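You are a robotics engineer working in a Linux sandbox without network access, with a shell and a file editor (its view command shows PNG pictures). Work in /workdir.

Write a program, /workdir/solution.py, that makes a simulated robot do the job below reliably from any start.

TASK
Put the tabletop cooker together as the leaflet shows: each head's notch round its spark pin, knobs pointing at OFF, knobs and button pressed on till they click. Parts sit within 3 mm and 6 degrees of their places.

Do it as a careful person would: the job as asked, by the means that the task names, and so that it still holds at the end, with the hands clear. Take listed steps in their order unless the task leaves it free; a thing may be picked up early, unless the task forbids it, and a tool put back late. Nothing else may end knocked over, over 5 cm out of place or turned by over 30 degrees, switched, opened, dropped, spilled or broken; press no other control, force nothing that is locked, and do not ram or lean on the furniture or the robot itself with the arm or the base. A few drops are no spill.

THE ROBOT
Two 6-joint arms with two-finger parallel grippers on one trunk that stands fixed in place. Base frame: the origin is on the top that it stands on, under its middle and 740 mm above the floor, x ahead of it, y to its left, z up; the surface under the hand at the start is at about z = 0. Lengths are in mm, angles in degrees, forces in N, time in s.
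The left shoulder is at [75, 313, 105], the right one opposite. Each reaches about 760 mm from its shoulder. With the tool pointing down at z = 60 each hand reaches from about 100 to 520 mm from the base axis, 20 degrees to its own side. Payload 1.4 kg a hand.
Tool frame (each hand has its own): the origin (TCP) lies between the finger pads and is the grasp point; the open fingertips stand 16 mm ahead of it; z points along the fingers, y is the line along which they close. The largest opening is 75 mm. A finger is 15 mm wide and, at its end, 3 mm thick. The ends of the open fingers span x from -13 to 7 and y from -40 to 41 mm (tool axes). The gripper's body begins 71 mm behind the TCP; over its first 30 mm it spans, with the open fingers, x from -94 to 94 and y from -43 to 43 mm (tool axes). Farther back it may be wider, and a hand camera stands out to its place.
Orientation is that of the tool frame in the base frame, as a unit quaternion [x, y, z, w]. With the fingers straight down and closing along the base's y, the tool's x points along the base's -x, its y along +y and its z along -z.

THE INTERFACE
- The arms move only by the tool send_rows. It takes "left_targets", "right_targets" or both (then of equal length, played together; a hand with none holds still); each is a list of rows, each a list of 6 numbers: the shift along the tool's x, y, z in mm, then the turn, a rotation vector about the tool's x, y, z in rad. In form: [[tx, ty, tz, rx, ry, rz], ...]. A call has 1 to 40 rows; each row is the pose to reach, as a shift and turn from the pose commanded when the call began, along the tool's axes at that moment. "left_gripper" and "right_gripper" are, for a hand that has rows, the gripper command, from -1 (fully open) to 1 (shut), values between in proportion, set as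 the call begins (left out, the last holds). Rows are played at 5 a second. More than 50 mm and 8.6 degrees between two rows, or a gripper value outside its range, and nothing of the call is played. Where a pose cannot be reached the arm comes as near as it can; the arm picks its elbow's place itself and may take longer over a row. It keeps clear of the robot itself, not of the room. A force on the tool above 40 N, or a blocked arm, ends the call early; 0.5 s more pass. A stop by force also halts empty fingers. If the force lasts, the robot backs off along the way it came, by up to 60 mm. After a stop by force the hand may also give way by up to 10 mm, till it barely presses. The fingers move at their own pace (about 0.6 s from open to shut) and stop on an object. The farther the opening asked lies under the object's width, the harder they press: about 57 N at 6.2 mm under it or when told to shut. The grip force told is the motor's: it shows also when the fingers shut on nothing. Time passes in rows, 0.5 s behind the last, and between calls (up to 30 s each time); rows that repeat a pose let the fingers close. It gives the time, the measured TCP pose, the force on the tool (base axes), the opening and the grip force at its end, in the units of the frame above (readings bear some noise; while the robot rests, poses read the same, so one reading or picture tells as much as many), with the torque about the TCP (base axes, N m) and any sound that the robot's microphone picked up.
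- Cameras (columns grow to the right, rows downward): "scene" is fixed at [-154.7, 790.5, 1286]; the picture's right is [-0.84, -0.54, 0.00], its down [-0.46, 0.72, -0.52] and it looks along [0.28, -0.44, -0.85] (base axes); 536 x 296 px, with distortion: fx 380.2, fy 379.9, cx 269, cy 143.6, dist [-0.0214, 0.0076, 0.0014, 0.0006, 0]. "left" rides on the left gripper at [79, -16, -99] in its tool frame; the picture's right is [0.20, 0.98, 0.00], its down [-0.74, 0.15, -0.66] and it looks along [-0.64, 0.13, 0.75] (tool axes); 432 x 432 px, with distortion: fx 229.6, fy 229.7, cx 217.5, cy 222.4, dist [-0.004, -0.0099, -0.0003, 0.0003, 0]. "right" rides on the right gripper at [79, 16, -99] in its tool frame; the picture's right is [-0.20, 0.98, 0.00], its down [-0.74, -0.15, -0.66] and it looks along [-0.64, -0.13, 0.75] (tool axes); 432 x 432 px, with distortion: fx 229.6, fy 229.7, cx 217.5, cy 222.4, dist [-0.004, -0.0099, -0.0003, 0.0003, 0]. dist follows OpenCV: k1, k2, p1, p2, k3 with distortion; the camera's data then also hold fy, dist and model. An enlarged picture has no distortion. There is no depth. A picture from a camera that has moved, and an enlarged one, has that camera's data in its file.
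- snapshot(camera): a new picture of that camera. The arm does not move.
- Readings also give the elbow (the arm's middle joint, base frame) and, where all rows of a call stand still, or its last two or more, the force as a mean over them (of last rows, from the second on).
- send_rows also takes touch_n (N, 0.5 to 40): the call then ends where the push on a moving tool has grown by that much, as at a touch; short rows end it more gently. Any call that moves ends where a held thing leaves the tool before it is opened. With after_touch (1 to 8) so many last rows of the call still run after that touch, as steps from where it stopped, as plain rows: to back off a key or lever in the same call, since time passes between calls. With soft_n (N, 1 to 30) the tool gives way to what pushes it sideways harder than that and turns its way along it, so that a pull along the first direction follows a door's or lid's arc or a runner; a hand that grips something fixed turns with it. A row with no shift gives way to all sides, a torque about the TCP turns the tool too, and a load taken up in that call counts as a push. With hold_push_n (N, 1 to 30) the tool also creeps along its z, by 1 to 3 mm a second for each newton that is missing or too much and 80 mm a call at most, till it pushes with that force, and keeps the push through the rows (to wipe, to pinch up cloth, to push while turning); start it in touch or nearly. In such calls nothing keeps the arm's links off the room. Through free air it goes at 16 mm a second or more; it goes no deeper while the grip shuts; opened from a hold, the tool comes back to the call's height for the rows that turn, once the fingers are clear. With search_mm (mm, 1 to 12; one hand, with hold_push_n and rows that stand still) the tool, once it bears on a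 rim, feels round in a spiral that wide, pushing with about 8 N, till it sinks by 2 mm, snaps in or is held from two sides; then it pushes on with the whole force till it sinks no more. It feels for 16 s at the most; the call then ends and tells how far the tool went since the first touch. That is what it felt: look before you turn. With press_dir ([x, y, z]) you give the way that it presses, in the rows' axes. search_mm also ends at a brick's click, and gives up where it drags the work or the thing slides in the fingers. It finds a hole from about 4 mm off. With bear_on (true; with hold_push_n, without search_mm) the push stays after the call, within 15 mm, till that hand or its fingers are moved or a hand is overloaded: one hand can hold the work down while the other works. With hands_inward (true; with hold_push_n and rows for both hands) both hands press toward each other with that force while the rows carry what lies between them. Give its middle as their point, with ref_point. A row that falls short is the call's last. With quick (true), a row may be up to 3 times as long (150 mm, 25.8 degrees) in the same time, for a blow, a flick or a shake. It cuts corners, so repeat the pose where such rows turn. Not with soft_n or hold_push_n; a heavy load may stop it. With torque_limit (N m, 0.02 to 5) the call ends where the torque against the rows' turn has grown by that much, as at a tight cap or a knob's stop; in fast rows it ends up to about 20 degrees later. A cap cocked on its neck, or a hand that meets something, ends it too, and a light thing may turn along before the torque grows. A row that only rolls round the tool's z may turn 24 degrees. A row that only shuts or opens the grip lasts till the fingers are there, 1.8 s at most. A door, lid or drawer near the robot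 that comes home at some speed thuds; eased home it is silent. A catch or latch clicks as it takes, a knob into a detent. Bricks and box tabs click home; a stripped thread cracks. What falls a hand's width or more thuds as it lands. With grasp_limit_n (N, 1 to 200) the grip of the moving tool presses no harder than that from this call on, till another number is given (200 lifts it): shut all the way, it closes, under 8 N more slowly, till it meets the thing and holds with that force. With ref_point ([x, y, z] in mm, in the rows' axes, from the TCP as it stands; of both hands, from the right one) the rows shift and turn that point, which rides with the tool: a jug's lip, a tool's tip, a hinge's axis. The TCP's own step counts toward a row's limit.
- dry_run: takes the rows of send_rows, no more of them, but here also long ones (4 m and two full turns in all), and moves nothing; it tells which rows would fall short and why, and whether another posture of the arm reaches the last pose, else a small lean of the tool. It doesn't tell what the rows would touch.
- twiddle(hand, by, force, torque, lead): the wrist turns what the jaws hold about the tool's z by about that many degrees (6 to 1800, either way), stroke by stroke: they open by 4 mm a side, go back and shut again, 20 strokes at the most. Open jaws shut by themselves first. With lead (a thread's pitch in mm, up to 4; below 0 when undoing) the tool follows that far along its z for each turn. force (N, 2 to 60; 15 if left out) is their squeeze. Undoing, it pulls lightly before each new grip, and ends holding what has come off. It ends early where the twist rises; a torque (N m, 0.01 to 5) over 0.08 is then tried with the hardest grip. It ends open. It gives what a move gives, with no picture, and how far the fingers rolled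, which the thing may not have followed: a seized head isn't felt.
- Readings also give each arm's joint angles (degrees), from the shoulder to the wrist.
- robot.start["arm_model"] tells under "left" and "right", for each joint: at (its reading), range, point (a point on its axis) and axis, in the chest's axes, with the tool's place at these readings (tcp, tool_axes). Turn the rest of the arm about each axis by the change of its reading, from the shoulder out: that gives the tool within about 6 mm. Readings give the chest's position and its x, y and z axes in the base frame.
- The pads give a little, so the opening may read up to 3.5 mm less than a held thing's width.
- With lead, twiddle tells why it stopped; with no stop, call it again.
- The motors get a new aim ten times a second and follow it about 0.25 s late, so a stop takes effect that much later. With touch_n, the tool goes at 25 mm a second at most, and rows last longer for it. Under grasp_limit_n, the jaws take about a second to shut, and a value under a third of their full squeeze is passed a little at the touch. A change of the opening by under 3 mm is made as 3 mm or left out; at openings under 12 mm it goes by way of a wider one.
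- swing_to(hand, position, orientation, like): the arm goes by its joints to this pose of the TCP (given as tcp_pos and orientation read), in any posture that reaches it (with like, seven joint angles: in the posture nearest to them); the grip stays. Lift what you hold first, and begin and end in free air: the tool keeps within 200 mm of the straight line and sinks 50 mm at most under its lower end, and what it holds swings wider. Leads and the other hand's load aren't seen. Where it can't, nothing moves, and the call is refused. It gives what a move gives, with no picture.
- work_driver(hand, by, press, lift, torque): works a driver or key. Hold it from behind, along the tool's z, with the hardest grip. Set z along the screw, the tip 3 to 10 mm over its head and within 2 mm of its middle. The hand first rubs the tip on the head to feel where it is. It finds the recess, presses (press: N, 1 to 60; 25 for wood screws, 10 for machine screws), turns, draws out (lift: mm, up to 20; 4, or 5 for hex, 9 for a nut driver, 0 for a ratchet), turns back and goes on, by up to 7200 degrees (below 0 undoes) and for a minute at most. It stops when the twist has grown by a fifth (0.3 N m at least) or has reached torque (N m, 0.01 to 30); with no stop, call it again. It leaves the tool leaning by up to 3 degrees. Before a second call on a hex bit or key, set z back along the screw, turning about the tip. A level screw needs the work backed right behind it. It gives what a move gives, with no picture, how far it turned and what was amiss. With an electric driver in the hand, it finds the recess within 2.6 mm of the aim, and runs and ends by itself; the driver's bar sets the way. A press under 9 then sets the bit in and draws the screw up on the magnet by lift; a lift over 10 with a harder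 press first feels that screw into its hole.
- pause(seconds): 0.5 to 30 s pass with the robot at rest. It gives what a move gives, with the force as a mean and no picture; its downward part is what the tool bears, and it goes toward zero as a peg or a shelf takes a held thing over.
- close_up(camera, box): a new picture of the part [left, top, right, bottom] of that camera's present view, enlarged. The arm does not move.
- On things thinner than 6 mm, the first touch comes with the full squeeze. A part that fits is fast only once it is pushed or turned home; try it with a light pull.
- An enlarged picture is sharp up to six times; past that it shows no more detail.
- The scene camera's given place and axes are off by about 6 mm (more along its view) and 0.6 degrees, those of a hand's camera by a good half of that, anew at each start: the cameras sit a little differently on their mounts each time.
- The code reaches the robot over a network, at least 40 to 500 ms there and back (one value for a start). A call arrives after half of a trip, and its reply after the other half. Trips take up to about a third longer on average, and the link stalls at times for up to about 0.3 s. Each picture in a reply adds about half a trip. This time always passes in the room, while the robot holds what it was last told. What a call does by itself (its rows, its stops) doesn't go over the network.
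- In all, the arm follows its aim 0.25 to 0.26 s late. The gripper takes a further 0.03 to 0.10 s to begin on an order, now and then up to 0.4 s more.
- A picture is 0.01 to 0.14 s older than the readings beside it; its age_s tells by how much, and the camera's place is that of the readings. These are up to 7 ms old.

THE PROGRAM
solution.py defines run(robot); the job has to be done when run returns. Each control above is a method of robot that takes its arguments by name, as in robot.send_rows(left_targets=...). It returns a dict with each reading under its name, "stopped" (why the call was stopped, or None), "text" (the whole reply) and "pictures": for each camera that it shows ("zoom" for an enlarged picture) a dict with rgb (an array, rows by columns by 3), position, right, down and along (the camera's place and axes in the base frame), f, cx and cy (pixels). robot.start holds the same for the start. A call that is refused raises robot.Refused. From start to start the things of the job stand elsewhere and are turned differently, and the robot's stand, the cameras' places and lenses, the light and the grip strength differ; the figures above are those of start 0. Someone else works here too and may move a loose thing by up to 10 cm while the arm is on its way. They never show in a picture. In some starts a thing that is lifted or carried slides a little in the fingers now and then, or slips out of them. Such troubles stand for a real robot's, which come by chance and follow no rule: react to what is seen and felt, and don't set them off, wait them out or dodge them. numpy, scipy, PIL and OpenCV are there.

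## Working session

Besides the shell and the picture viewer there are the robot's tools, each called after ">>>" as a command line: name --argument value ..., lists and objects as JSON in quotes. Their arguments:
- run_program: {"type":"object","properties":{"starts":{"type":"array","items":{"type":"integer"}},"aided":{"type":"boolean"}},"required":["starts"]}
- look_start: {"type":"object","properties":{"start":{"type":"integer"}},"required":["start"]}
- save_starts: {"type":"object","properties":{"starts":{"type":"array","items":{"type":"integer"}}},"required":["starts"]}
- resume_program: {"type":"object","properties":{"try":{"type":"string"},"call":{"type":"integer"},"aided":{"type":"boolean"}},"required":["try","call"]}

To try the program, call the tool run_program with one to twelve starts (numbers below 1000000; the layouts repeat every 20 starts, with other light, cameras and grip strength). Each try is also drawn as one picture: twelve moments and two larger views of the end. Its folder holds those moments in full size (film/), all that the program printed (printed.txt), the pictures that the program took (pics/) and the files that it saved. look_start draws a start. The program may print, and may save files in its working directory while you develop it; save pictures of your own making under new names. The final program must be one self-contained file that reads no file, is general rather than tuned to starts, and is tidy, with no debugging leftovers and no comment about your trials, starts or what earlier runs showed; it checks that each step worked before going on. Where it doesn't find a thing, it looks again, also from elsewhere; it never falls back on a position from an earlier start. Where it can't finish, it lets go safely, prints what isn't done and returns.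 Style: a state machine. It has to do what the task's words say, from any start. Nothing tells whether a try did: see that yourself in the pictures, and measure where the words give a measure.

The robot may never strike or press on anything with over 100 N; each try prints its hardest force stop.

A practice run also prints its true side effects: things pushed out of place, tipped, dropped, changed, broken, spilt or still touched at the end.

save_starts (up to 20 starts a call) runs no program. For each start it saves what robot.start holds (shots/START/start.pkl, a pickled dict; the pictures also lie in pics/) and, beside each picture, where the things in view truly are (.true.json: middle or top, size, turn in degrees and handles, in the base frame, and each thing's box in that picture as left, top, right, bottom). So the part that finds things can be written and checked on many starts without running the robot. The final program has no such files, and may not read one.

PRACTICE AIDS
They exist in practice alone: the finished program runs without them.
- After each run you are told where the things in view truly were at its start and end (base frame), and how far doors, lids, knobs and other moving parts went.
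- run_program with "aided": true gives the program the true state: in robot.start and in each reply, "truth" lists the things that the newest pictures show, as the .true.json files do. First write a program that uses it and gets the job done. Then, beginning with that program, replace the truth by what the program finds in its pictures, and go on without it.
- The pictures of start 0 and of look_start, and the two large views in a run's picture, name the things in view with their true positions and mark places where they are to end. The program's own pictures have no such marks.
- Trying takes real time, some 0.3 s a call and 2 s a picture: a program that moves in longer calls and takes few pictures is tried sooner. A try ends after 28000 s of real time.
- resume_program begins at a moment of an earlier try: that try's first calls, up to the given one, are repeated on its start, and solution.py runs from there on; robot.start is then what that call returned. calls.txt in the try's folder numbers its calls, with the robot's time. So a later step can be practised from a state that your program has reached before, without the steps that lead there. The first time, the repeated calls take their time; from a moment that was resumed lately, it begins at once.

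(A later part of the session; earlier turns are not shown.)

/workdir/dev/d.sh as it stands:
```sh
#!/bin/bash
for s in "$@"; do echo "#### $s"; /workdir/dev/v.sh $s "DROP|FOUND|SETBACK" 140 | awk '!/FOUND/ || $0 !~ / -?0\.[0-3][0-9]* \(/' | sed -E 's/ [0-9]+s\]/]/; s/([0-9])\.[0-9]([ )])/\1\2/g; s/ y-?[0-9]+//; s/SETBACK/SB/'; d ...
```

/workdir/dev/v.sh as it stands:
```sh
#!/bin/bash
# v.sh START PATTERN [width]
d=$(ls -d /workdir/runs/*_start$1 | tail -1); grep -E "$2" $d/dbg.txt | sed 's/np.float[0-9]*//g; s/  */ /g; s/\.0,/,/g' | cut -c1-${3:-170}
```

```bash
cd /workdir; cat src/l_job.py
```

```text
# ---------------------------------------------------------------- the job

State = enum.Enum("State", "FIND_COOKER CALIBRATE SURVEY REVIEW PLAN GRASP CARRY ALIGN SEAT PRESS SET_DOWN RELEASE CHECK RECOVER FINISH DONE")
PATIENCE = 10
STATE = [None]  #DBG


class Job:
    """The state machine. Each state is the method of its name, which returns the next state."""

    def __init__(self, robot):
        self.robot, self.bench = robot, Bench(robot)
        self.setbacks, self.moves = collections.Counter(), collections.Counter()
        self.surveys = self.misses = 0
        self.doubted = set()
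        self.step = self.part = self.move = self.held = self.seen = self.home = None
        self.calibrated = self.seating = self.handled = False

    def run(self):
        state = State.FIND_COOKER
        while state is not State.DONE:
            dbg('==', state.name); STATE[0] = state.name  #DBG
            try:
                state = getattr(self, state.name.lower())()
            except (Setback, self.robot.Refused) as trouble:
                print(f"{state.name}: {trouble}")
                dbg('SETBACK', trouble)  #DBG
                self.setbacks[self.step] += 1
                if state is State.FINISH:
                    state = State.DONE
                else:
                    state = State.RECOVER if self.setbacks[self.step] < PATIENCE else State.FINISH

    def find_cooker(self):
        bench = self.bench
        for hand in bench.hands:
            hand.move([lookout(hand, 20, 240, 220, 15)], width=OPEN)
        for hand in bench.hands:
            for bearing in (-35, -55, -15, 20):
                hand.move([lookout(hand, bearing, 240, 220, 15)])
                view = hand.look()
                for guess in cooker_guesses(view):
                    found = cooker_near(view, guess, 12)
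                    dbg('cooker', pp(found.pose), found.support, found.count)  #DBG
                    if found.support > 0.5:
                        bench.cooker = upright(found.pose, TOP)
                        bench.leaflet = bench.cooker @ shift(150, 0, -TOP)
                        return State.CALIBRATE
        raise Setback("the cooker is not in view")

    def calibrate(self):
        bench, sightings = self.bench, []
        for hand in bench.hands:
            pictures, seen = [], bench.cooker
            for x, y, swing, lean in ((20, 50, 0, 10), (20, 50, 45, 15), (20, 50, -45, 15), (-20, 0, 0, 30), (-40, 60, 0, 0)):
                goal = vantage(hand, bench.terrain(), apply(bench.cooker, [x, y * hand.outward, 0]), 65, swing, lean)
                if goal is None:
                    continue
                bench.travel(hand, goal)
                wide = hand.look()
                pictures.append(wide.picture)
                found = cooker_near(wide, seen, 35)
                dbg('calib', hand.side, pp(found.pose), found.support, found.count)  #DBG
                if found.support > 0.45:
                    near = hand.look(apply(found.pose, [0, 60 * hand.outward, 0]), 90)
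                    found = fit([near, wide], FITTINGS, found.pose, spread(3, 1), blur=(1.0, 0.4))
                    sightings.append((hand, hand.joints, inv(near.camera) @ found.pose, found.doubt))
                    seen = found.pose
            support = calibrate_mount(hand, [hand.look(hand.tool[:3, 3], 45).picture] + pictures)
            if support < 0.3 or sum(by is hand for by, *_ in sightings) < 3:
                raise Setback(f"the {hand.side} camera could not be calibrated")
        bench.cooker, self.calibrated = calibrate_joints(bench.hands, sightings, bench.cooker), True
        note('calib', ck=bench.cooker, H={h.side: (h.bias, h.drift, h.mount) for h in bench.hands})  #DBG
        return State.SURVEY

    def survey(self):
        bench, views = self.bench, []
        aside, self.surveys = (0, 9, -9)[self.surveys % 3], self.surveys + 1
        for hand, (bearing, *place) in itertools.product(bench.hands[::-1], LOOKOUTS):
            goal = lookout(hand, bearing + aside, *place)
            if abs(goal[1, 3] - bench.cooker[1, 3]) < 580 and bench.terrain().room(goal, hand_shape(OPEN), 20) > 12:
                bench.travel(hand, goal)
                views.append(hand.look())
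        note('survey', n=REC.n, count=len(views))  #DBG
        bench.follow_cooker(views)
        overview = Overview(views, bench.cooker)
        bench.leaflet = overview.leaflet()
        bench.take_stock(overview, 3 * aside)
        note('loose', parts=[(p.kind.name, p.pose) for p in bench.loose], ground=bench.ground, leaflet=bench.leaflet)  #DBG
        return State.REVIEW

    def review(self):
        """Look again at the seated parts that may have been disturbed, from the top down."""
        for step in STEPS[::-1]:
            if step in self.doubted and step in self.bench.seated and self.bench.exposed(*step):
                self.step = step
                return State.CHECK
        return State.PLAN

    def plan(self):
        """Choose the next part of the leaflet, and the move that seats it or brings it to a better place."""
        bench = self.bench
        self.step = next((step for step in STEPS if step not in bench.seated), None)
        if self.step is None:
            return State.FINISH
        kind, index = self.step
        parts = [part for part in bench.loose if part.kind is kind]
        if not parts or (bench.lacking(kind) and self.setbacks[self.step] < 3):
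            raise Setback(f"a {kind.name} is not in view")
        self.moves[self.step] += 1
        if self.moves[self.step] > 2 * PATIENCE:
            return State.FINISH
        self.part = min(parts, key=lambda part: (not part.on_cooker, part.pose[1, 3]))
        terrain, seat = bench.terrain(but=self.part), bench.cooker @ kind.seats[index]
        start = rested(kind, self.part.pose, bench.ground)
        self.move = direct = move_to_seat(bench.hands, kind, start, seat, terrain)
        if direct.cost > DETOUR + 5:
            spots = free_spots(terrain, bench.cooker, kind.radius)
            moves = [direct, move_to_rest(bench.hands, kind, start, seat, terrain, spots)]
            if kind.waist and tilt_of(start) > 60:
                moves.append(move_to_right(bench.hands, kind, start, terrain, spots))
            self.move = min(moves, key=lambda move: move.cost)
        if self.move.hand is None:
            bench.loose.remove(self.part)
            raise Setback(f"no hand can take the {kind.name}")
        self.seating = self.move is direct
        dbg('plan', kind.name, index, pp(self.part.pose), self.move.hand.side, 'cost', direct.cost, self.move.cost, 'hold', self.move.hold.point, 'lean', round(np.degrees(np.arctan2(-self.move.grasp[2, 0], -self.move.grasp[2, 2]))), 'cant', round(tilt_of(self.move.cant)), 'goal', pp(self.move.goal), self.move.hand.joints_for([self.part.pose @ self.move.grasp @ self.move.cant, self.move.goal @ self.move.grasp]).round().astype(int).tolist())  #DBG
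        return State.GRASP

    def grasp(self):
        """Look at the part once more from just above it, take it and lift it."""
        bench, part, kind = self.bench, self.part, self.part.kind
        _, hand, hold, grasp, cant, _ = self.move
        hand.grip(opening(hold))
        if not bench.approach(hand, part, grasp @ cant @ shift(z=-STAND_OFF), 0.5 - 0.015 * self.setbacks[self.step]):
            raise Setback(f"the {kind.name} is no longer where it was")
        take, self.handled = part.pose @ grasp @ cant, True
        hand.move([take @ shift(z=-STAND_OFF + 8)], 12)
        hand.reach(take, 1.2)
        dbg('at', ps(between(np.eye(4), inv(take) @ hand.tool)), hand.force)  #DBG
        if norm(between(take, hand.tool)[:3]) > (4 if hand.short else 10):
            raise hand.failure(take, f"the fingers do not get round the {kind.name}")
        held = cant @ inv(hand.tool) @ part.pose
        hand.grip(0)
        dbg('width', hand.width, REC.last[hand.side + '_grasp_force'])  #DBG
        if not max(0.8, hold.width - 6) < hand.width < hold.width + 4:
            raise hand.failure(take, f"the fingers missed the {kind.name}")
        self.held, hand.clicked = shift(y=inv(grasp)[1, 3] - held[1, 3]) @ held, False
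        hand.move(rise(hand, hand.tool, np.zeros((1, 3)), hand.tool[2, 3] + 19)[-1:], 10, 0.5)
        return State.CARRY

    def carry(self):
        kind, hand = self.part.kind, self.move.hand
        above = shift(z=kind.hover if self.seating else 14)
        self.bench.travel(hand, above @ self.move.goal @ inv(self.held), apply(self.held, kind.skin))
        self.seen = self.bench.cooker
        return State.ALIGN if self.seating else State.SET_DOWN

    def aim(self):
        """Look at the held part over the cooker, and set home, the tool pose that seats it.

        Returns by how many mm the part would miss if it went straight down.
        """
        (kind, index), hand = self.step, self.move.hand
        if hand.width < 0.8:
            raise Setback(f"the {kind.name} has left the fingers")
        guesses = [hand.tool @ shift(z=10) @ turn("y", angle) @ shift(z=-10) @ self.held for angle in (0, -7, 7, -16, 16)]
        part, base, _ = self.bench.sight(hand, kind, guesses, self.seen, spread(3, (3, 3, 1.5)))
        if part.support < 0.35 or base.support < 0.35:
            raise hand.failure(hand.tool, f"the {kind.name} and its seat are not both in view")
        old = self.held  #DBG
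        self.held, self.seen = inv(hand.tool) @ part.pose, base.pose
        seat, yaw = kind.seats[index].copy(), yaw_of(inv(base.pose) @ part.pose)
        if kind in RESTS_ON:
            seat[:2, 3] = (seat + self.bench.seated[RESTS_ON[kind], index])[:2, 3] / 2
        target = base.pose @ seat @ turn("z", yaw - wrap(yaw, kind.period) if kind.period else yaw)
        self.home, way = target @ inv(self.held), between(part.pose, target)
        dbg('   held', ps(between(old, self.held)), 'way', ps(way), hand.width)  #DBG
        if hand.slack([self.home, shift(z=kind.entries[0] + 3) @ self.home]).min() < -3:
            raise Setback(f"the {kind.name} has turned in the fingers")
        return norm(way[:2]) + norm(way[3:]) * kind.radius / 2

    def align(self):
        """Centre the part just above each pin or rim that it has to pass."""
        kind, hand = self.part.kind, self.move.hand
        if self.aim() > 8:
            hand.move([shift(z=kind.hover) @ self.home], 8, 0.5)
            if self.aim() > 15:
                hand.relax()
                raise hand.failure(self.home, f"the {kind.name} is held up beside its seat")
        for entry in kind.entries:
            for tries in range(10):
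                if entry == kind.entries[0]:
                    hand.settle(shift(z=entry + 4) @ self.home)
                else:
                    hand.move([shift(z=entry + z) @ self.home for z in (9, 4, 2.5)], 5, 0.6)
                if self.aim() < (0.8 if entry == kind.entries[-1] else 1.4) + 0.15 * tries:
                    break
            else:
                raise hand.failure(self.home, f"the {kind.name} does not come over its seat")
        return State.SEAT

    def seat(self):
        """Lower the part with a light push. If it stands on a rim of the cooker, rub it round a little."""
        kind, hand = self.part.kind, self.move.hand
        hand.move([shift(z=-6) @ self.home], 3, 0.6)
        for radius in (0,) if kind in RESTS_ON else (3, 5, 0):
            dbg('lowered', ps(between(self.home, hand.tool)), hand.force, sound())  #DBG
            proud = hand.tool[2, 3] - self.home[2, 3]
            if proud < kind.entries[-1] / 2:
                STATE[0] = 'LOW'; keep = self.home, self.held, self.seen; self.aim(); self.home, self.held, self.seen = keep  #DBG
                return State.PRESS if kind in PUSH_FITS else State.RELEASE
            if radius:
                rub = [shift(*radius * turn("z", way)[:2, 0], proud - 5) for way in range(0, 390, 30)]
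                hand.move(np.array(rub + [shift(z=proud - 5), shift(z=-7)]) @ self.home, 3, 0)
        self.misses += 1
        if self.misses % 3 == 0:
            raise hand.failure(self.home, f"the {kind.name} does not go down")
        hand.move([shift(z=kind.entries[0] + 8) @ self.home], 6, 0)
        return State.ALIGN

    def press(self):
        """Push harder step by step till the part clicks."""
        hand = self.move.hand
        for depth in range(12, 90, 5):
            if hand.clicked or norm(hand.force) > 33:
                break
            hand.move([shift(z=-depth) @ self.home], 3, 0)
            dbg('pressed', depth, ps(between(self.home, hand.tool)), hand.force, sound())  #DBG
        hand.move([shift(z=-3) @ self.home], 8, 0)
        dbg('eased', ps(between(self.home, hand.tool)), hand.force, sound())  #DBG
        if not hand.clicked:
            raise hand.failure(self.home, f"the {self.part.kind.name} does not click")
        return State.RELEASE

    def set_down(self):
        hand = self.move.hand
        self.home = self.move.goal @ inv(self.held)
        hand.reach(shift(z=9) @ self.home, 1.5)
        for depth in (5, 10, 15, 20):
            hand.move([shift(z=-depth) @ self.home], 4, 0)
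            dbg('down', depth, ps(between(self.home, hand.tool)), hand.force)  #DBG
            if hand.tool[2, 3] > self.home[2, 3] - depth + 4:
                return State.RELEASE
        raise Setback(f"the {self.part.kind.name} meets no ground")

    def let_go(self):
        """Take the push off, open the fingers and draw them back."""
        hand = self.move.hand
        hand.relax()
        hand.grip(max(opening(self.move.hold), hand.width))
        self.held = None
        hand.reach(hand.tool @ shift(z=-STAND_OFF), 5.0)

    def release(self):
        self.let_go()
        if self.seating:
            return State.CHECK
        kind, goal = self.part.kind, self.move.goal
        rating, where = self.bench.examine(kind, upright(goal, BOARD))
        if rating < DOUBTFUL:
            raise Setback(f"the {kind.name} is not where it was put down")
        self.bench.loose.append(Part(kind, where))
        self.handled = False
        return State.PLAN

    def check(self):
        """See from above whether the part sits in its place. If it doesn't, it counts as loose again."""
        bench, (kind, index) = self.bench, self.step
        fresh, looks = self.step not in bench.seated, []
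        self.doubted.discard(self.step)
        mm, degrees = (2.6, 3.5) if fresh else (3.2, 6.0)
        for seen in bench.inspections(kind, index, self.move.hand):
            looks.append(between(kind.seats[index], seen))
            off = np.median(looks, axis=0)
            where = nudge(kind.seats[index], off)
            turned = abs(yaw_of(where)) if kind.period else 0.0
            dbg('CHECK' if fresh else 'RECHECK', kind.name, index, ps(off), len(looks))  #DBG
            if max(norm(off[:2]), abs(off[2])) < mm and max(tilt_of(where), turned) < degrees:
                break
        else:
            if not looks:
                raise Setback(f"the {kind.name} is not seen on its seat")
            print(f"The {kind.name} does not sit right.")
            bench.loose.append(Part(kind, bench.cooker @ where))
            return State.REVIEW
        bench.seated[self.step], self.handled = where, False
        if fresh:
            for hand in bench.hands:
                hand.failures.clear()
            if len(bench.seated) == len(STEPS):
                self.doubted = set(STEPS) - {self.step}
        return State.REVIEW

    def recover(self):
        """Put down what is still held; with empty hands, look over the table anew."""
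        bench = self.bench
        if not self.calibrated:
            return State.FIND_COOKER
        self.doubted = set(bench.seated)
        if self.held is not None and self.move.hand.width > 0.8:
            kind, terrain = self.part.kind, bench.terrain()
            self.move = move_aside(self.move, kind, inv(self.held), terrain, free_spots(terrain, bench.cooker, kind.radius))
            self.seating = False
            return State.CARRY
        if self.handled:
            bench.falls[self.part.kind] = self.move.hand.tool
        self.held, self.handled = None, False
        for hand in bench.hands:
            bench.withdraw(hand)
        return State.SURVEY

    def finish(self):
        missing = [kind.name for kind, index in STEPS if (kind, index) not in self.bench.seated]
        print("Not fitted: " + ", ".join(missing) if missing else "The cooker is put together.")
        if self.held is not None:
            self.move.hand.play([shift(z=-self.move.hand.tool[2, 3]) @ self.move.hand.tool], 4, touch_n=8)
            self.let_go()
        if self.calibrated:
            for hand in self.bench.hands:
                self.bench.park(hand, -25)
        return State.DONE


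def run(robot):
    Job(robot).run()
```

```bash
cd /workdir; cat src/k_bench.py src/j_moves.py
```

```text
# ---------------------------------------------------------------- what is where

FAINT, DOUBTFUL, SURE, PLAIN = 0.4, 0.45, 0.56, 0.7  # grades of likeness


class Part:
    """A loose part, and where it was last seen."""

    def __init__(self, kind, where):
        self.kind, self.pose = kind, where

    @property
    def on_cooker(self):
        return self.pose[2, 3] > TOP - 15

    def distance(self, where):
        return norm(self.pose[:2, 3] - where[:2, 3])


class Bench:
    """The hands and what they know of the table: they travel over it and look at things."""

    def __init__(self, robot):
        self.hands = [Hand(robot, side) for side in ("left", "right")]
        self.cooker, self.leaflet, self.ground = None, None, np.full(CELLS, 60.0)
        self.loose, self.seated, self.falls = [], {}, {}

    def parts(self):
        return self.loose + [Part(kind, self.cooker @ where) for (kind, _), where in self.seated.items()]

    def fitted(self, cooker):
        """The bodies of the seated parts, with the cooker at this pose."""
        return [(kind.solids, cooker @ where) for (kind, _), where in self.seated.items()]

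    def lacking(self, kind):
        return sum(part.kind is kind for part in self.parts()) < len(kind.seats)

    def exposed(self, kind, index):
        """Whether a seated part is in plain sight, with no other part on it."""
        seat = self.cooker @ kind.seats[index]
        return (COVERED_BY.get(kind), index) not in self.seated and not any(
            part.on_cooker and part.distance(seat) < part.kind.radius + kind.radius for part in self.loose)

    def terrain(self, but=None):
        bodies = [(CASING + FITTINGS, self.cooker), (SHELF, pose(at=self.cooker[:3, 3])), (LEAFLET, self.leaflet)]
        bodies += [(POST, np.eye(4))] + [(ARM_FOOT, shift(*hand.arm.base[:2])) for hand in self.hands]
        return Terrain(bodies + [(part.kind.solids, part.pose) for part in self.parts() if part is not but], self.ground)

    def around(self, where):
        """The bodies that may hide a loose part at this pose."""
        return [(CASING + FITTINGS, self.cooker)] + [(part.kind.solids, part.pose) for part in self.parts()
                                                     if part.distance(where) < 170]

    def travel(self, hand, goal, load=np.zeros((0, 3))):
        """Take a hand to a pose, with the other hand out of its way. load: points on what it holds."""
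        for other in self.hands:
            if other is not hand and other.arm.bearing(other.tool[:3, 3]) * other.outward < 10:
                if (other.tool[1, 3] - goal[1, 3]) * other.outward < 380:
                    self.park(other)
        hand.anchor()
        shape, wish = np.vstack([hand_shape(hand.width), load]), 12 + norm(load, axis=1).max(initial=0) / 7
        hand.move(route(hand, goal, self.terrain(), shape, wish))
        if norm(between(hand.tool, goal)[:3]) > 30:
            hand.relax()
            raise hand.failure(goal, f"the {hand.side} hand is held up on its way")

    def park(self, hand, bearing=20):
        hand.anchor()
        hand.move(route(hand, lookout(hand, bearing, 240, 220, 15), self.terrain(), hand_shape(OPEN), 20), width=OPEN)

    def withdraw(self, hand):
        """Open an empty hand and raise it over all that may lie about."""
        hand.grip(min(OPEN, hand.width + 2 * GAP))
        hand.move(rise(hand, hand.tool, hand_shape(OPEN), 130), 20)
        hand.grip(OPEN)

    def view_from(self, point, radius, swing, lean=0.0, favourite=None):
        """Bring the hand that is best placed to a vantage of the point; None if neither has one."""
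        for hand in sorted(self.hands, key=lambda hand: norm(point - hand.arm.base) - 150 * (hand is favourite)):
            goal = vantage(hand, self.terrain(), point, radius, swing, lean)
            if goal is not None:
                self.travel(hand, goal)
                if hand.width < OPEN - 3:
                    hand.grip(OPEN)
                return hand
        return None

    def follow_cooker(self, views):
        """Take on a new pose of the cooker, if the views that show it best agree that it has been moved."""
        def support(where):
            return np.mean([fits_near([view], FITTINGS, [where], 8, spread(4, 0.3), self.fitted(where), SHARP)[0].support
                            for view in views])

        views = sorted(views, key=lambda view: unit(view.camera[:3, 3] - self.cooker[:3, 3]) @ view.camera[:3, 2])[:4]
        places = [cooker_near(view, guess, 20).pose for view in views[:2] for guess in [self.cooker] + cooker_guesses(view)]
        places += [fits_near([view], SUPPORT.solids, [self.cooker @ seat], 100, spread(5, (1, 1, 6)))[0].pose @ inv(seat)
                   for view in views[:2] for seat in SUPPORT.seats]
        moved = max((upright(where, TOP) for where in places), key=support)
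        dbg('follow', ps(between(self.cooker, moved)), support(moved), support(self.cooker))  #DBG
        if support(moved) > support(self.cooker) + 0.15:
            self.cooker = moved

    def examine(self, kind, guess, swing=0.0):
        """Look closely at a guess, in doubt from two sides. Returns how surely such a part lies there, and its pose."""
        others, fallen = self.around(guess), kind in self.falls
        views, poses, rating, where = [], [], 0.0, guess
        for swing, lean in ((swing, 0), (45 * np.sign(self.cooker[1, 3] - guess[1, 3]), 25)):
            point = apply(where, kind.middle)
            hand = self.view_from(point, kind.radius, swing, lean)
            if hand is None:
                break
            views.append(hand.look(point, kind.radius + 32))
            poses += poses_of(views, kind, guess, others, fallen and len(views) > 1)
            ratings = [likeness(views, kind, m, others) for m in poses]
            dbg('examine', kind.name, pp(guess), len(views), sorted([(round(r, 2), pp(m)) for r, m in zip(ratings, poses)])[:-4:-1])  #DBG
            rating = max(ratings, default=0.0)
            if rating > FAINT:
                where = poses[np.argmax(ratings)]
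            if not fallen and (rating < FAINT or (rating > PLAIN and kind is not LID)):
                break
        return rating, where

    def take_stock(self, overview, swing):
        """Go through the overview's guesses till all parts are accounted for. Those that may have fallen come last."""
        known, self.loose, self.ground, doubtful = self.loose, [], np.full(CELLS, 60.0), []
        guesses = [(rank + 3 * (guess[2, 3] > BOARD + 20) + 20 * (kind in self.falls), kind, guess) for kind in ORDER
                   for rank, guess in enumerate(overview.guesses(kind, self.leaflet, self.falls.get(kind)))]
        for _, kind, guess in sorted(guesses, key=lambda entry: entry[0]):
            apart = 12 if kind in self.falls else 70
            if self.lacking(kind) and all(part.distance(guess) > min(part.kind.radius, apart) for part in self.loose):
                same = [part.pose for part in known if part.kind is kind and part.distance(guess) < 12]
                rating, where = (1.0, same[0]) if same else self.examine(kind, guess, swing)
                if rating > SURE:
                    self.enter(kind, where)
                elif rating > DOUBTFUL:
                    doubtful.append((rating, kind, where))
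        for _, kind, where in sorted(doubtful, key=lambda entry: -entry[0]):
            self.enter(kind, where)
        self.ground = overview.ground()

    def enter(self, kind, where):
        if self.lacking(kind) and not any(part.kind is kind and part.distance(where) < 10 for part in self.parts()):
            self.loose.append(Part(kind, where))

    def approach(self, hand, part, stand, least):
        """Bring the hand to a pose given in the part's frame, and mend the part's pose from there.

        Returns whether at least that share of the part's outline was found.
        """
        self.travel(hand, part.pose @ stand @ shift(z=-10))
        self.loose.remove(part)
        kind, others = part.kind, self.around(part.pose)
        for reach in (10, 30, 10):
            hand.reach(part.pose @ stand, 2.0)
            view = hand.look(apply(part.pose, kind.middle), kind.radius + reach + 5)
            guesses = [shift(z=z) @ part.pose for z in (0, 9, -9)]
            found = fits_near([view], kind.solids, guesses, reach, spread(3, (2, 2, 1)), others, SHARP)[0]
            dbg('pre', ps(between(part.pose, found.pose)), found.support, found.count)  #DBG
            note('pre', n=REC.n, side=hand.side, kind=kind.name, part=tuple(found), guess=part.pose, width=hand.width)  #DBG
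            if found.support > least:
                part.pose = found.pose
            if (found.support > least) == (reach == 10):
                break
        return found.support > least

    def sight(self, hand, kind, guesses, cooker, leeway):
        """The fits of a part and of the cooker under it, both seen from where the hand stands, and the part's mark.

        The first guess of the part's pose is the likeliest.
        """
        guess = guesses[0]
        near, wide = hand.look(apply(guess, kind.middle), kind.radius + 13), hand.look()
        base = fits_near([wide, near], FITTINGS, [cooker], 8, spread(4, 0.2), self.fitted(cooker) + [(kind.solids, guess)],
                         SHARP, self.cooker)[0]
        others = self.fitted(base.pose) + [(FITTINGS, base.pose)]
        part = fit([near], kind.solids, guess, leeway, others, blur=SHARP)
        rival = fits_near([near], kind.solids, guesses, 10, leeway, others, SHARP)[0]
        if rival.support > part.support + 0.05:
            dbg('   rival', part.support, rival.support, ps(between(part.pose, rival.pose)))  #DBG
            part = fit([near], kind.solids, rival.pose, leeway, others, blur=SHARP)
        dbg('sight', kind.name, pp(inv(base.pose) @ part.pose), part.support, part.count, '| cooker', ps(between(self.cooker, base.pose)), base.support, base.count)  #DBG
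        note('sight', n=REC.n, side=hand.side, kind=kind.name, guess=guess, cooker=cooker, base=tuple(base), part=tuple(part), width=hand.width, tool=hand.tool, seated={(k.name, i): m for (k, i), m in self.seated.items()}, state=STATE[0])  #DBG
        return part, base, mark_shown(near, kind, part.pose)

    def inspections(self, kind, index, favourite):
        """The pose, in the cooker's frame, of the part on a seat, from each of three looks that shows it there."""
        seat, suspect = self.cooker @ kind.seats[index], kind in self.falls and (kind, index) not in self.seated
        guesses = [seat @ turn("z", yaw) for yaw in ((0, -7, 7) if kind.period == 360 else (0,))]
        for swing in (0, 30, -30):
            self.seated[kind, index] = kind.seats[index]
            try:
                hand = self.view_from(apply(seat, kind.middle), kind.radius, swing, favourite=favourite)
            finally:
                del self.seated[kind, index]
            if hand:
                part, base, mark = self.sight(hand, kind, guesses, self.cooker, spread(4, 3))
                if part.support > 0.45 and base.support > 0.35 and (mark > 0.5 or not suspect):
                    yield inv(base.pose) @ part.pose


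# ---------------------------------------------------------------- choosing how to move a part

GAP, STAND_OFF, DETOUR = 7.0, 32.0, 6.0

# A way to take a part to a goal: grasp is the tool's pose in the part's frame. Where room is short
# the open hand comes in with a cant to one side, and the part follows as the fingers shut.
Move = collections.namedtuple("Move", "cost hand hold grasp cant goal", defaults=[None] * 5)
NO_MOVE = Move(np.inf)
CANTS = [shift(z=10 - abs(angle) / 7) @ turn("x", angle) @ shift(z=-10) for angle in (0, -5, 5, -10, 10)]


def opening(hold):
    return min(OPEN, hold.width + 2 * GAP)


@functools.lru_cache(maxsize=None)
def grasps(hold):
    """Tool poses in the part's frame, and a cost for each."""
    tools, costs = [], []
    for yaw, lean in itertools.product(hold.yaws, range(-60, 66, 5)):
        depth = hold.point[2] - hold.tips
        past = min(depth, (depth - 5.4 * abs(np.sin(np.radians(lean)))) / np.cos(np.radians(lean)))
        tools.append(turn("z", yaw) @ shift(*hold.point) @ pointing(0, lean) @ shift(z=past - 16))
        costs.append(abs(lean - 2) / 15 + max(0, lean - 20, -10 - lean) / 4 + hold.width / 15)
    return np.array(tools), np.array(costs)


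def strain(hand, hold, tools, terrain, lift):
    """How awkward it is to stand at each tool pose and to rise from it; infinite where it can't be done."""
    slack = np.min([hand.slack(m) for m in (tools, shift(z=lift) @ tools, tools @ shift(z=-STAND_OFF))], axis=0)
    cost, able = np.full(slack.shape, np.inf), slack > 0
    able[able] = terrain.room(shift(z=80) @ tools[able] @ shift(z=-STAND_OFF - 10), PALM, 8) > 0
    if able.any():
        tight, wide = (terrain.room(tools[able], hand_shape(opening(hold)), margin) for margin in (2, 8))
        joints = hand.joints_for(tools[able])
        _, shoulder, elbow, _, sway, roll = joints.T
        cramp = np.maximum(0, [(35 - elbow) / 10, (-25 - shoulder) / 5, (5 - slack[able]) / 2]).sum(0)
        brush = np.clip(-wide, 0, 3) + np.where(tight > -4, 3 * np.maximum(0, -tight), np.inf)
        again = sum(8 * (norm(joints - failed, axis=1) < 30) for failed in hand.failures)
        cost[able] = (sway / 15) ** 2 + (roll / 70) ** 2 + cramp + brush + again
    return cost


def excess_lean(grasp):
    """By how many degrees a grasp leans more than a hand can while it holds the part level."""
    lean = np.degrees(np.arctan2(-grasp[..., 2, 0], -grasp[..., 2, 2]))
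    return lean - np.clip(lean, -22, 35)


def tipped(kind, grasp):
    """The pose in which a part is let go on a level spot."""
    where = pose(rot_of(grasp[:3, 1] * np.radians(excess_lean(grasp))))
    return shift(z=-apply(where, kind.skin)[:, 2].min()) @ where


def best_move(hands, holds, start, terrain, endings, lift=25, care=1):
    """The easiest move from the start. For a grasp, endings gives the goals to choose from and what each costs."""
    best = NO_MOVE
    for hand, hold in itertools.product(hands, holds):
        tools, cost = grasps(hold)
        takes = np.array([strain(hand, hold, start @ tools @ cant, terrain, 20) + tilt_of(cant) / 2
                          for cant in CANTS if tilt_of(cant) * hold.width < 400])
        cost = cost + takes.min(0)
        for i in np.argsort(cost):
            if cost[i] >= best.cost:
                break
            goals, onward = endings(tools[i])
            if cost[i] + np.min(onward, initial=np.inf) >= best.cost:
                continue
            total = cost[i] + onward + care * strain(hand, hold, goals @ tools[i], terrain, lift)
            cant, goal = CANTS[takes[:, i].argmin()], goals[total.argmin()]
            if total.min() < best.cost and not all(map(hand.clears_itself, (start @ tools[i] @ cant, goal @ tools[i]))):
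                total += 15
            if total.min() < best.cost:
                best = Move(total.min(), hand, hold, tools[i], cant, goal)
    return best


def all_ways(places, pitch):
    return np.reshape([place @ turn("z", yaw) for place in places for yaw in range(0, 360, pitch)], (-1, 4, 4))


def move_to_seat(hands, kind, start, seat, terrain):
    goals = all_ways([seat], kind.period or 15)
    return best_move(hands, kind.holds, start, terrain,
                     lambda grasp: (goals, 0.0 if abs(excess_lean(grasp)) < 1 else np.inf), kind.hover + 6, 2)


def move_to_rest(hands, kind, start, seat, terrain, spots):
    """The move to one of the free spots from which the part is then most easily seated."""
    @functools.lru_cache(maxsize=None)
    def onward(spot, yaw):
        cost = move_to_seat(hands, kind, spots[spot] @ turn("z", yaw), seat, terrain).cost
        return DETOUR + min(cost, 40 + norm(between(spots[spot], seat)[:2]) / 50)

    def endings(grasp):
        tip = tipped(kind, grasp)
        costs = [onward(spot, yaw % (kind.period or 30)) for spot in range(len(spots)) for yaw in range(0, 360, 30)]
        return goals @ tip, np.array(costs) + tip[2, 3] / 3

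    goals = all_ways(spots, 30)
    return best_move(hands, kind.holds + kind.spare_holds, start, terrain, endings)


def move_to_right(hands, kind, start, terrain, spots):
    """The move that tips an overturned part back: till it falls upright, else onto its side, else not yet.

    It is planned in a level frame under the part's waist, whose x points the way that the part has gone over.
    """
    level, width, rights, stays = kind.waist
    tilt, waist, low = tilt_of(start), apply(start, UP * level), apply(start, kind.skin)[:, 2].min()
    frame = shift(*waist[:2], low) @ turn("z", np.degrees(np.arctan2(start[1, 2], start[0, 2])))
    part, height, places, flat = inv(frame) @ start, waist[2] - low, all_ways(spots, 20), tilt > 168
    hold = Hold((0, 0, height), max(1.0, height - 8), width, range(0, 360, 15) if flat else (-8, 0, 8, 172, 180, 188))
    back = places @ shift(z=25) @ pointing(0, -40)
    again = np.minimum(20, np.min([strain(hand, hold, back, terrain, 20) for hand in hands], axis=0))
    choices = {rights - 36: 12, rights - 24: 14, rights - 12: 18, rights: 24,
               stays: again + (40 if tilt > stays + 10 else 75), tilt: again + 75}

    def endings(grasp):
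        axis = grasp[:3, 1] * (1 if flat else np.sign(grasp[1, 1]))
        tips = [grounded(kind, pose(rot_of(axis * np.radians(to - tilt))) @ part) @ inv(part) for to in choices]
        return (np.concatenate([places @ tip for tip in tips]),
                np.concatenate([np.zeros(len(places)) + cost for cost in choices.values()]))

    move = best_move(hands, [hold], frame, terrain, endings)
    return move._replace(grasp=inv(part) @ move.grasp, goal=move.goal @ part) if move.hand else move


def move_aside(move, kind, grasp, terrain, spots):
    """The move that puts a part down on a free spot, as level as its present grasp allows."""
    goals = []
    for yaw, lean, cant in itertools.product(range(0, 360, 20), range(-20, 41, 5), (-12, 0, 12)):
        where = pose((pointing(yaw, lean) @ turn("x", cant) @ inv(grasp))[:3, :3])
        goals += [spot @ shift(z=-apply(where, kind.skin)[:, 2].min()) @ where for spot in spots]
    goals = np.reshape(goals, (-1, 4, 4))
    cost = strain(move.hand, move.hold, goals @ grasp, terrain, 25) + [tilt_of(goal) / 2 for goal in goals]
    if not np.isfinite(cost).any():
        raise Setback(f"no free spot for the {kind.name}")
    cost += norm(goals[:, :2, 3] - move.hand.tool[:2, 3], axis=1) / 100
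    return move._replace(grasp=grasp, goal=goals[cost.argmin()])


def rested(kind, where, ground):
    """The pose of a part that was seen a little too low, raised to the ground."""
    points = apply(where, kind.skin)
    sunk = (cv2.erode(ground, disc(8))[cell_of(points)] - points[:, 2]).max()
    return shift(z=np.clip(sunk, 0, 7)) @ where


def free_spots(terrain, cooker, radius):
    """Level places with room for a part: on the boards, and on the table before the cooker."""
    spots = []
    for level, area in ((BOARD, True), (0.0, cells_under(cooker @ shift(-190), 70, 160) & (GRID[..., 0] > 90))):
        room = cv2.distanceTransform(np.uint8((terrain.heights == level) & area), cv2.DIST_L2, 5) * CELL
        spots += [shift(*GRID[cell] + UP * level) for cell in peaks(room, 55, radius + 10, 14)]
    return spots
```

>>> run_program --starts '[41,44,47]' --aided true

```text
start 41: the program ran to its end; ended at 698 s after 421 calls; force stops 8, the hardest at 57 N; side effects: none; picture: runs/026_start41/film.png
truly, at the start (base frame, mm): tabletop cooker middle [344.0, 76.0, 41.0], turned -92.0 degrees; drip ring middle [311.0, 485.0, 16.0], turned 101.0 degrees; burner head middle [413.0, 312.0, 20.0], turned -115.0 degrees; flame ring middle [313.0, 329.0, 17.0], turned 77.0 degrees; burner lid middle [208.0, 295.0, 14.0], turned 27.0 degrees; pan support middle [483.0, 528.0, 28.0], turned 93.0 degrees; drip ring middle [283.0, -338.0, 16.0], turned -27.0 degrees; burner head middle [413.0, -152.0, 20.0], turned -65.0 degrees; flame ring middle [324.0, -153.0, 17.0], turned 57.0 degrees; burner lid middle [216.0, -163.0, 16.0], turned 124.0 degrees; pan support middle [466.0, -363.0, 28.0], turned 159.0 degrees; cooker knob middle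 [484.0, 332.0, 24.0], turned -100.0 degrees; cooker knob middle [493.0, -152.0, 24.0], turned -90.0 degrees; spark button middle [304.0, 387.0, 19.0], turned 24.0 degrees; drying board middle [373.0, -235.0, 5.0], turned -90.0 degrees; drying board middle [373.0, 395.0, 5.0], turned -90.0 degrees
truly, at the end (base frame, mm): tabletop cooker middle [344.0, 76.0, 41.0], turned -92.0 degrees; drip ring middle [311.0, 485.0, 16.0], turned 101.0 degrees; burner head middle [413.0, 312.0, 20.0], turned -115.0 degrees; flame ring middle [313.0, 329.0, 17.0], turned 77.0 degrees; burner lid middle [208.0, 295.0, 14.0], turned 27.0 degrees; pan support middle [483.0, 528.0, 28.0], turned 93.0 degrees; drip ring middle [298.0, -336.0, 16.0], turned -30.0 degrees; burner head middle [460.0, -186.0, 20.0], turned -115.0 degrees; flame ring middle [363.0, -168.0, 17.0], turned 62.0 degrees; burner lid middle [397.0, -253.0, 16.0], turned 81.0 degrees; pan support middle [476.0, -456.0, 23.0], turned 153.0 degrees; cooker knob middle [484.0, 332.0, 24.0], turned -100.0 degrees; cooker knob middle [480.0, -280.0, 24.0], turned -90.0 degrees; drying board middle [397.0, -231.0, 5.0], turned -90.0 degrees; drying board middle [373.0, 395.0, 5.0], turned -90.0 degrees; cooker leaflet middle [654.0, 100.0, 133.0], turned -90.0 degrees

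start 44: the program ran to its end; ended at 1281 s after 663 calls; force stops 5, the hardest at 61 N; side effects: none; picture: runs/026_start44/film.png
truly, at the start (base frame, mm): tabletop cooker middle [358.0, 130.0, 41.0], turned -90.0 degrees; drip ring middle [231.0, 573.0, 13.0], turned 107.0 degrees; burner head middle [413.0, 362.0, 20.0], turned -115.0 degrees; flame ring middle [324.0, 353.0, 17.0], turned -68.0 degrees; burner lid middle [209.0, 346.0, 14.0], turned -32.0 degrees; pan support middle [526.0, 529.0, 28.0], turned 144.0 degrees; drip ring middle [334.0, -226.0, 16.0], turned -124.0 degrees; burner head middle [413.0, -102.0, 20.0], turned -65.0 degrees; burner lid middle [205.0, -100.0, 13.0], turned -128.0 degrees; pan support middle [497.0, -247.0, 28.0], turned 169.0 degrees; cooker knob middle [566.0, 401.0, 14.0], turned 64.0 degrees; cooker knob middle [493.0, -102.0, 24.0], turned -90.0 degrees; spark button middle [361.0, 425.0, 19.0], turned -90.0 degrees; drying board middle [373.0, -185.0, 5.0], turned -90.0 degrees; drying board middle [373.0, 445.0, 5.0], turned -90.0 degrees; cooker leaflet middle [643.0, 130.0, 133.0], turned -90.0 degrees
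truly, at the end (base frame, mm): tabletop cooker middle [358.0, 130.0, 41.0], turned -90.0 degrees; drip ring middle [231.0, 573.0, 13.0], turned 107.0 degrees; burner head middle [413.0, 362.0, 20.0], turned -115.0 degrees; flame ring middle [324.0, 353.0, 17.0], turned -68.0 degrees; burner lid middle [209.0, 346.0, 14.0], turned -32.0 degrees; pan support middle [526.0, 529.0, 28.0], turned 144.0 degrees; drip ring middle [271.0, -239.0, 16.0], turned -174.0 degrees; burner head middle [381.0, -120.0, 20.0], turned -98.0 degrees; flame ring middle [156.0, 34.0, 7.0], turned 42.0 degrees; burner lid middle [302.0, -127.0, 16.0], turned 136.0 degrees; pan support middle [485.0, -325.0, 28.0], turned -170.0 degrees; cooker knob middle [566.0, 401.0, 14.0], turned 64.0 degrees; cooker knob middle [167.0, 204.0, 14.0], turned -61.0 degrees; spark button middle [247.0, -105.0, 19.0], turned 120.0 degrees; drying board middle [328.0, -181.0, 5.0], turned -92.0 degrees; drying board middle [373.0, 445.0, 5.0], turned -90.0 degrees

start 47: the program ran to its end; ended at 2620 s after 1026 calls; force stops 4, the hardest at 71 N; side effects: cooker button on the floor; picture: runs/026_start47/film.png
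truly, at the start (base frame, mm): tabletop cooker middle [373.0, 87.0, 41.0], turned -91.0 degrees; drip ring middle [211.0, 503.0, 14.0], turned -21.0 degrees; burner head middle [408.0, 320.0, 20.0], turned -116.0 degrees; flame ring middle [328.0, 321.0, 17.0], turned -91.0 degrees; burner lid middle [214.0, 358.0, 16.0], turned -100.0 degrees; pan support middle [432.0, 516.0, 28.0], turned -63.0 degrees; drip ring middle [259.0, -368.0, 14.0], turned 50.0 degrees; burner head middle [413.0, -152.0, 20.0], turned -65.0 degrees; flame ring middle [333.0, -152.0, 17.0], turned -90.0 degrees; burner lid middle [208.0, -186.0, 14.0], turned -66.0 degrees; pan support middle [480.0, -343.0, 28.0], turned 160.0 degrees; cooker knob middle [508.0, 352.0, 24.0], turned 99.0 degrees; cooker knob middle [493.0, -152.0, 24.0], turned -90.0 degrees; spark button middle [357.0, 384.0, 19.0], turned -91.0 degrees; drying board middle [373.0, -235.0, 5.0], turned -90.0 degrees; drying board middle [369.0, 404.0, 5.0], turned -91.0 degrees
truly, at the end (base frame, mm): tabletop cooker middle [373.0, 87.0, 41.0], turned -91.0 degrees; drip ring middle [211.0, 503.0, 14.0], turned -21.0 degrees; burner head middle [408.0, 320.0, 20.0], turned -116.0 degrees; flame ring middle [328.0, 321.0, 17.0], turned -91.0 degrees; burner lid middle [214.0, 358.0, 16.0], turned -100.0 degrees; pan support middle [432.0, 516.0, 28.0], turned -63.0 degrees; drip ring middle [270.0, -355.0, 14.0], turned 43.0 degrees; burner head middle [389.0, -311.0, 20.0], turned -111.0 degrees; flame ring middle [352.0, -280.0, 24.0], turned -179.0 degrees; burner lid middle [191.0, 199.0, 6.0], turned 142.0 degrees; pan support middle [494.0, -342.0, 28.0], turned 151.0 degrees; cooker knob middle [508.0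, 352.0, 24.0], turned 99.0 degrees; cooker knob middle [526.0, -190.0, 24.0], turned -62.0 degrees; drying board middle [395.0, -226.0, 5.0], turned -91.0 degrees; drying board middle [369.0, 404.0, 5.0], turned -91.0 degrees; cooker leaflet middle [653.0, 87.0, 133.0], turned -90.0 degrees
```

```bash
cd /workdir; dev/d.sh 41 44 47
```

```text
#### 41
[123] SB the right arm stopped: stopped in row 14 (right hand): the force on the tool passed its limit at 40 N (the readings are f
[145] SB the right arm stopped: stopped in row 17 (right hand): the force on the tool passed its limit at 40 N (the readings are f
[171] SB the right arm stopped: stopped in row 29 (right hand): the force on the tool passed its limit at 42 N (the readings are f
[195] SB the right arm stopped: stopped in row 12 (right hand): the force on the tool passed its limit at 43 N (the readings are f
[220] SB the right arm stopped: stopped in row 31 (right hand): the arm was blocked (hand on something outside); the commanded pos
[235] DROP GIVEN UP
[241] SB the burner head is no longer where it was
[303] SB the right arm stopped: stopped in row 16 (right hand): the force on the tool passed its limit at 57 N (the readings are f
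[316] DROP RIGHTED
[363] SB the right arm stopped: stopped in row 23 (right hand): the force on the tool passed its limit at 50 N (the readings are f
[375] DROP RIGHTED
[386] SB the left arm stopped: stopped in row 24 (left hand): the force on the tool passed its limit at 43 N (the readings are fro
[397] DROP RIGHTED
[408] SB the right arm stopped: stopped in row 16 (right hand): the force on the tool passed its limit at 40 N (the readings are f
[419] DROP RIGHTED
#### 44
[115] SB the left arm stopped: stopped in row 37 (left hand): the arm was blocked; the commanded pose is now the measured one
[140] DROP lid (374 -186 191 t106)
[143] SB dropped
[189] FOUND lid 0.89 (266 -202 13 t7) true ([265, -201, 18.0], 8)
[201] SB the right arm stopped: stopped in row 28 (right hand): the force on the tool passed its limit at 40 N (the readings are f
[216] FOUND lid 0 (346 -135 13 t0) true ([346, -133, 16.0], 0)
[227] SB the right arm stopped: stopped in row 14 (right hand): the force on the tool passed its limit at 58 N (the readings are f
[241] FOUND lid 0.89 (349 -133 12 t1) true ([348, -131, 16.0], 0)
[252] SB the right arm stopped: stopped in row 29 (right hand): the force on the tool passed its limit at 61 N (the readings are f
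[267] FOUND lid 0.89 (347 -134 12 t1) true ([345, -132, 16.0], 0)
[267] DROP GIVEN UP
[278] SB the right arm stopped: stopped in row 26 (right hand): the force on the tool passed its limit at 40 N (the readings are f
[289] DROP RIGHTED
[296] SB the knob is no longer where it was
[396] SB the right arm stopped: stopped in row 29 (right hand): the force on the tool passed its limit at 42 N (the readings are f
[463] DROP RIGHTED
[474] SB the left arm stopped: stopped in row 32 (left hand): the arm was blocked (forearm on something outside); the commanded po
[484] DROP RIGHTED
[491] SB the flame ring is no longer where it was
[547] FOUND lid 0 (302 -129 13 t0) true ([302, -127, 16.0], 0)
[558] DROP flame ring (346 -283 139 t107)
[561] SB dropped
[607] FOUND flame ring 0.78 (347 -161 12 t179) true ([346, -161, 17.0], 180)
[635] FOUND flame ring 0.76 (383 -252 29 t90) true ([383, -250, 33.0], 90)
[661] FOUND flame ring 0.68 (158 31 7 t0) true ([156, 34, 7.0], 0)
[661] DROP RIGHTED
#### 47
[120] SB the left arm stopped: stopped in row 39 (left hand): the arm was blocked (forearm on something outside); the commanded po
[133] DROP RIGHTED
[143] SB the right arm stopped: stopped in row 15 (right hand): the force on the tool passed its limit at 50 N (the readings are f
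[154] DROP RIGHTED
[165] DROP lid (412 -290 168 t106)
[166] SB the left arm stopped: stopped in row 3 (left hand): the arm was blocked (forearm on something outside); the commanded pos
[178] SB the lid is not where it was put down
[230] FOUND lid 0.62 (328 -269 16 t179) true ([329, -268, 16.0], 180)
[243] SB the fingers do not get round the lid
[293] FOUND lid 0.54 (326 -270 17 t176) true ([329, -268, 16.0], 180)
[337] FOUND lid 0.58 (151 224 30 t92) true ([149, 222, 26.0], 91)
[385] SB the fingers do not get round the lid
[432] FOUND lid 0.51 (151 249 9 t167) true ([154, 247, 6.0], 180)
[473] FOUND lid 0.49 (175 161 8 t179) true ([174, 159, 6.0], 180)
[489] SB the fingers missed the lid
[548] DROP GIVEN UP
[559] SB the right arm stopped: stopped in row 16 (right hand): the force on the tool passed its limit at 50 N (the readings are 
[571] DROP RIGHTED
[580] DROP spark button (472 -197 118 t96)
[581] SB the left arm stopped: stopped in row 2 (left hand): the arm was blocked (hand on the other arm); the commanded pose is n
[595] SB the spark button is not where it was put down
[642] FOUND lid 0.43 (193 200 8 t178) true ([191, 199, 6.0], 180)
[690] SB a spark button is not in view
[736] FOUND lid 0 (186 204 15 t0) true ([191, 199, 6.0], 180)
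[755] FOUND spark button 0.41 (240 -28 50 t71) true ([211, -978, -730.0], 90)
[781] SB a spark button is not in view
[877] SB a spark button is not in view
[924] FOUND lid 0.43 (193 200 2 t2) true ([191, 199, 6.0], 180)
[972] DROP GIVEN UP
[982] SB the right arm stopped: stopped in row 25 (right hand): the force on the tool passed its limit at 71 N (the readings are 
[1009] SB the right arm stopped: stopped in row 22 (right hand): the force on the tool passed its limit at 49 N (the readings are
[1024] DROP RIGHTED
```

```bash
cd /workdir; for s in 41 44 47; do echo "## $s"; grep -B3 "arm stopped" runs/026_start$s/dbg.txt | grep -E "==|SETBACK" | cut -c1-110 | awk '/==/{s=$0} /SETBACK/{print s " -> " $0}' | cut -c1-120; done; sed -n '/^\[230/,/^\[245/p' runs/026_start47/dbg.txt | cut -c1-220 | grep -v examine | head -30
```

```text
## 41
[122 246s] == CARRY -> [123 249s] SETBACK the right arm stopped: stopped in row 14 (right hand): the force on the tool p
[144 281s] == CARRY -> [145 285s] SETBACK the right arm stopped: stopped in row 17 (right hand): the force on the tool p
[170 320s] == CARRY -> [171 326s] SETBACK the right arm stopped: stopped in row 29 (right hand): the force on the tool p
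[194 363s] == CARRY -> [195 367s] SETBACK the right arm stopped: stopped in row 12 (right hand): the force on the tool p
[219 400s] == CARRY -> [220 408s] SETBACK the right arm stopped: stopped in row 31 (right hand): the arm was blocked (ha
[302 546s] == CARRY -> [303 550s] SETBACK the right arm stopped: stopped in row 16 (right hand): the force on the tool p
[362 596s] == CARRY -> [363 601s] SETBACK the right arm stopped: stopped in row 23 (right hand): the force on the tool p
[385 634s] == CARRY -> [386 640s] SETBACK the left arm stopped: stopped in row 24 (left hand): the force on the tool pas
[407 672s] == CARRY -> [408 676s] SETBACK the right arm stopped: stopped in row 16 (right hand): the force on the tool p
## 44
[114 227s] == CARRY -> [115 236s] SETBACK the left arm stopped: stopped in row 37 (left hand): the arm was blocked; the 
[200 410s] == CARRY -> [201 416s] SETBACK the right arm stopped: stopped in row 28 (right hand): the force on the tool p
[226 472s] == CARRY -> [227 476s] SETBACK the right arm stopped: stopped in row 14 (right hand): the force on the tool p
[251 529s] == CARRY -> [252 536s] SETBACK the right arm stopped: stopped in row 29 (right hand): the force on the tool p
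[277 592s] == CARRY -> [278 597s] SETBACK the right arm stopped: stopped in row 26 (right hand): the force on the tool p
[395 744s] == CARRY -> [396 751s] SETBACK the right arm stopped: stopped in row 29 (right hand): the force on the tool p
[473 836s] == CARRY -> [474 843s] SETBACK the left arm stopped: stopped in row 32 (left hand): the arm was blocked (fore
## 47
[119 211s] == CARRY -> [120 220s] SETBACK the left arm stopped: stopped in row 39 (left hand): the arm was blocked (fore
[142 255s] == CARRY -> [143 259s] SETBACK the right arm stopped: stopped in row 15 (right hand): the force on the tool p
[164 288s] == CARRY -> [166 296s] SETBACK the left arm stopped: stopped in row 3 (left hand): the arm was blocked (forea
[558 1121s] == CARRY -> [559 1125s] SETBACK the right arm stopped: stopped in row 16 (right hand): the force on the tool
[579 1155s] == CARRY -> [581 1163s] SETBACK the left arm stopped: stopped in row 2 (left hand): the arm was blocked (han
[981 2542s] == CARRY -> [982 2547s] SETBACK the right arm stopped: stopped in row 25 (right hand): the force on the tool
[1008 2583s] == CARRY -> [1009 2588s] SETBACK the right arm stopped: stopped in row 22 (right hand): the force on the to
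[230 400s] FOUND lid 0.62 (328.3 -269.6 16.0 y-123.6 t179.6) true ([329.0, -268.0, 16.0], 180)
[230 400s] == REVIEW
[230 400s] == PLAN
[235 400s] plan lid 0 (328.4 -269.6 22.0 y-123.6 t179.6) right cost inf 63.12 hold (0, 0, np.float64(8.7806778429399)) lean 135 cant 0 goal (259.8 313.8 34.2 y-74.4 t82.7) [[33, 34, 91, 86, 34, -42], [77, 57, 37, 38, 24,
[235 400s] == GRASP
[239 431s] pre [-0.1  1.5  1.5  0.3  0.9 -0. ] 0.9 123
[243 435s] at [  4.4  -1.5 -14.6   0.8  -1.4   0.1] [ 1.   4.5 10.7]
[243 435s] SETBACK the fingers do not get round the lid
[243 435s] == RECOVER
[249 442s] == SURVEY
[285 480s] follow [ 1.5  2.2 -0.   0.   0.   0.1] 0.62 0.62
[293 516s] FOUND lid 0.54 (326.9 -270.9 17.0 y-43.8 t176.8) true ([329.0, -268.0, 16.0], 180)
[298 545s] FOUND lid 0.13 (394.0 2.0 62.0 y0.0 t0.0) true ([329.0, -268.0, 16.0], 180)
[302 565s] FOUND lid 0.08 (464.0 -382.0 15.0 y0.0 t0.0) true ([329.0, -268.0, 16.0], 180)
[306 586s] FOUND lid 0.11 (394.0 162.0 62.0 y0.0 t0.0) true ([214.0, 358.0, 16.0], 0)
[310 608s] FOUND lid 0.07 (390.0 540.0 15.0 y0.0 t0.0) true ([214.0, 358.0, 16.0], 0)
[310 608s] == REVIEW
[310 608s] == PLAN
[313 608s] plan lid 0 (327.3 -271.1 23.0 y-43.8 t176.8) right cost inf 53.05 hold (0, 0, np.float64(9.94497258242696)) lean 137 cant 10 goal (148.7 206.2 25.2 y-4.6 t86.8) [[-21, 36, 88, 90, -32, 47], [80, 25, 94, 11, -1
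[313 608s] == GRASP
[318 639s] pre [-2.9  3.7 -2.  -1.7 -1.6  0. ] 0.9 123
[322 643s] at [ 3.2  0.2 -5.1 -0.3 -0.5  0.1] [ 3.5 -2.5 10.3]
[323 644s] width 32.5 59.4
[324 645s] == CARRY
[325 654s] == SET_DOWN
[329 657s] down 5 [ 1.1  5.9  3.6  1.7 -0.4 -0. ] [-1.2 -2.   1.7]
[329 657s] == RELEASE
[337 675s] FOUND lid 0.58 (151.0 224.8 30.5 y-1.7 t92.6) true ([149.0, 222.0, 26.0], 91)
[337 675s] == PLAN
[375 675s] plan lid 0 (149.9 218.9 30.8 y-1.7 t92.6) right cost inf 21.69 hold (0, 0, np.float64(26.041796034563976)) lean 113 cant 0 goal (450.7 -147.9 31.3 y-61.5 t70.0) [[80, 54, 31, 75, -1, 1], [21, 9, 108, 19, 0, 1]
```

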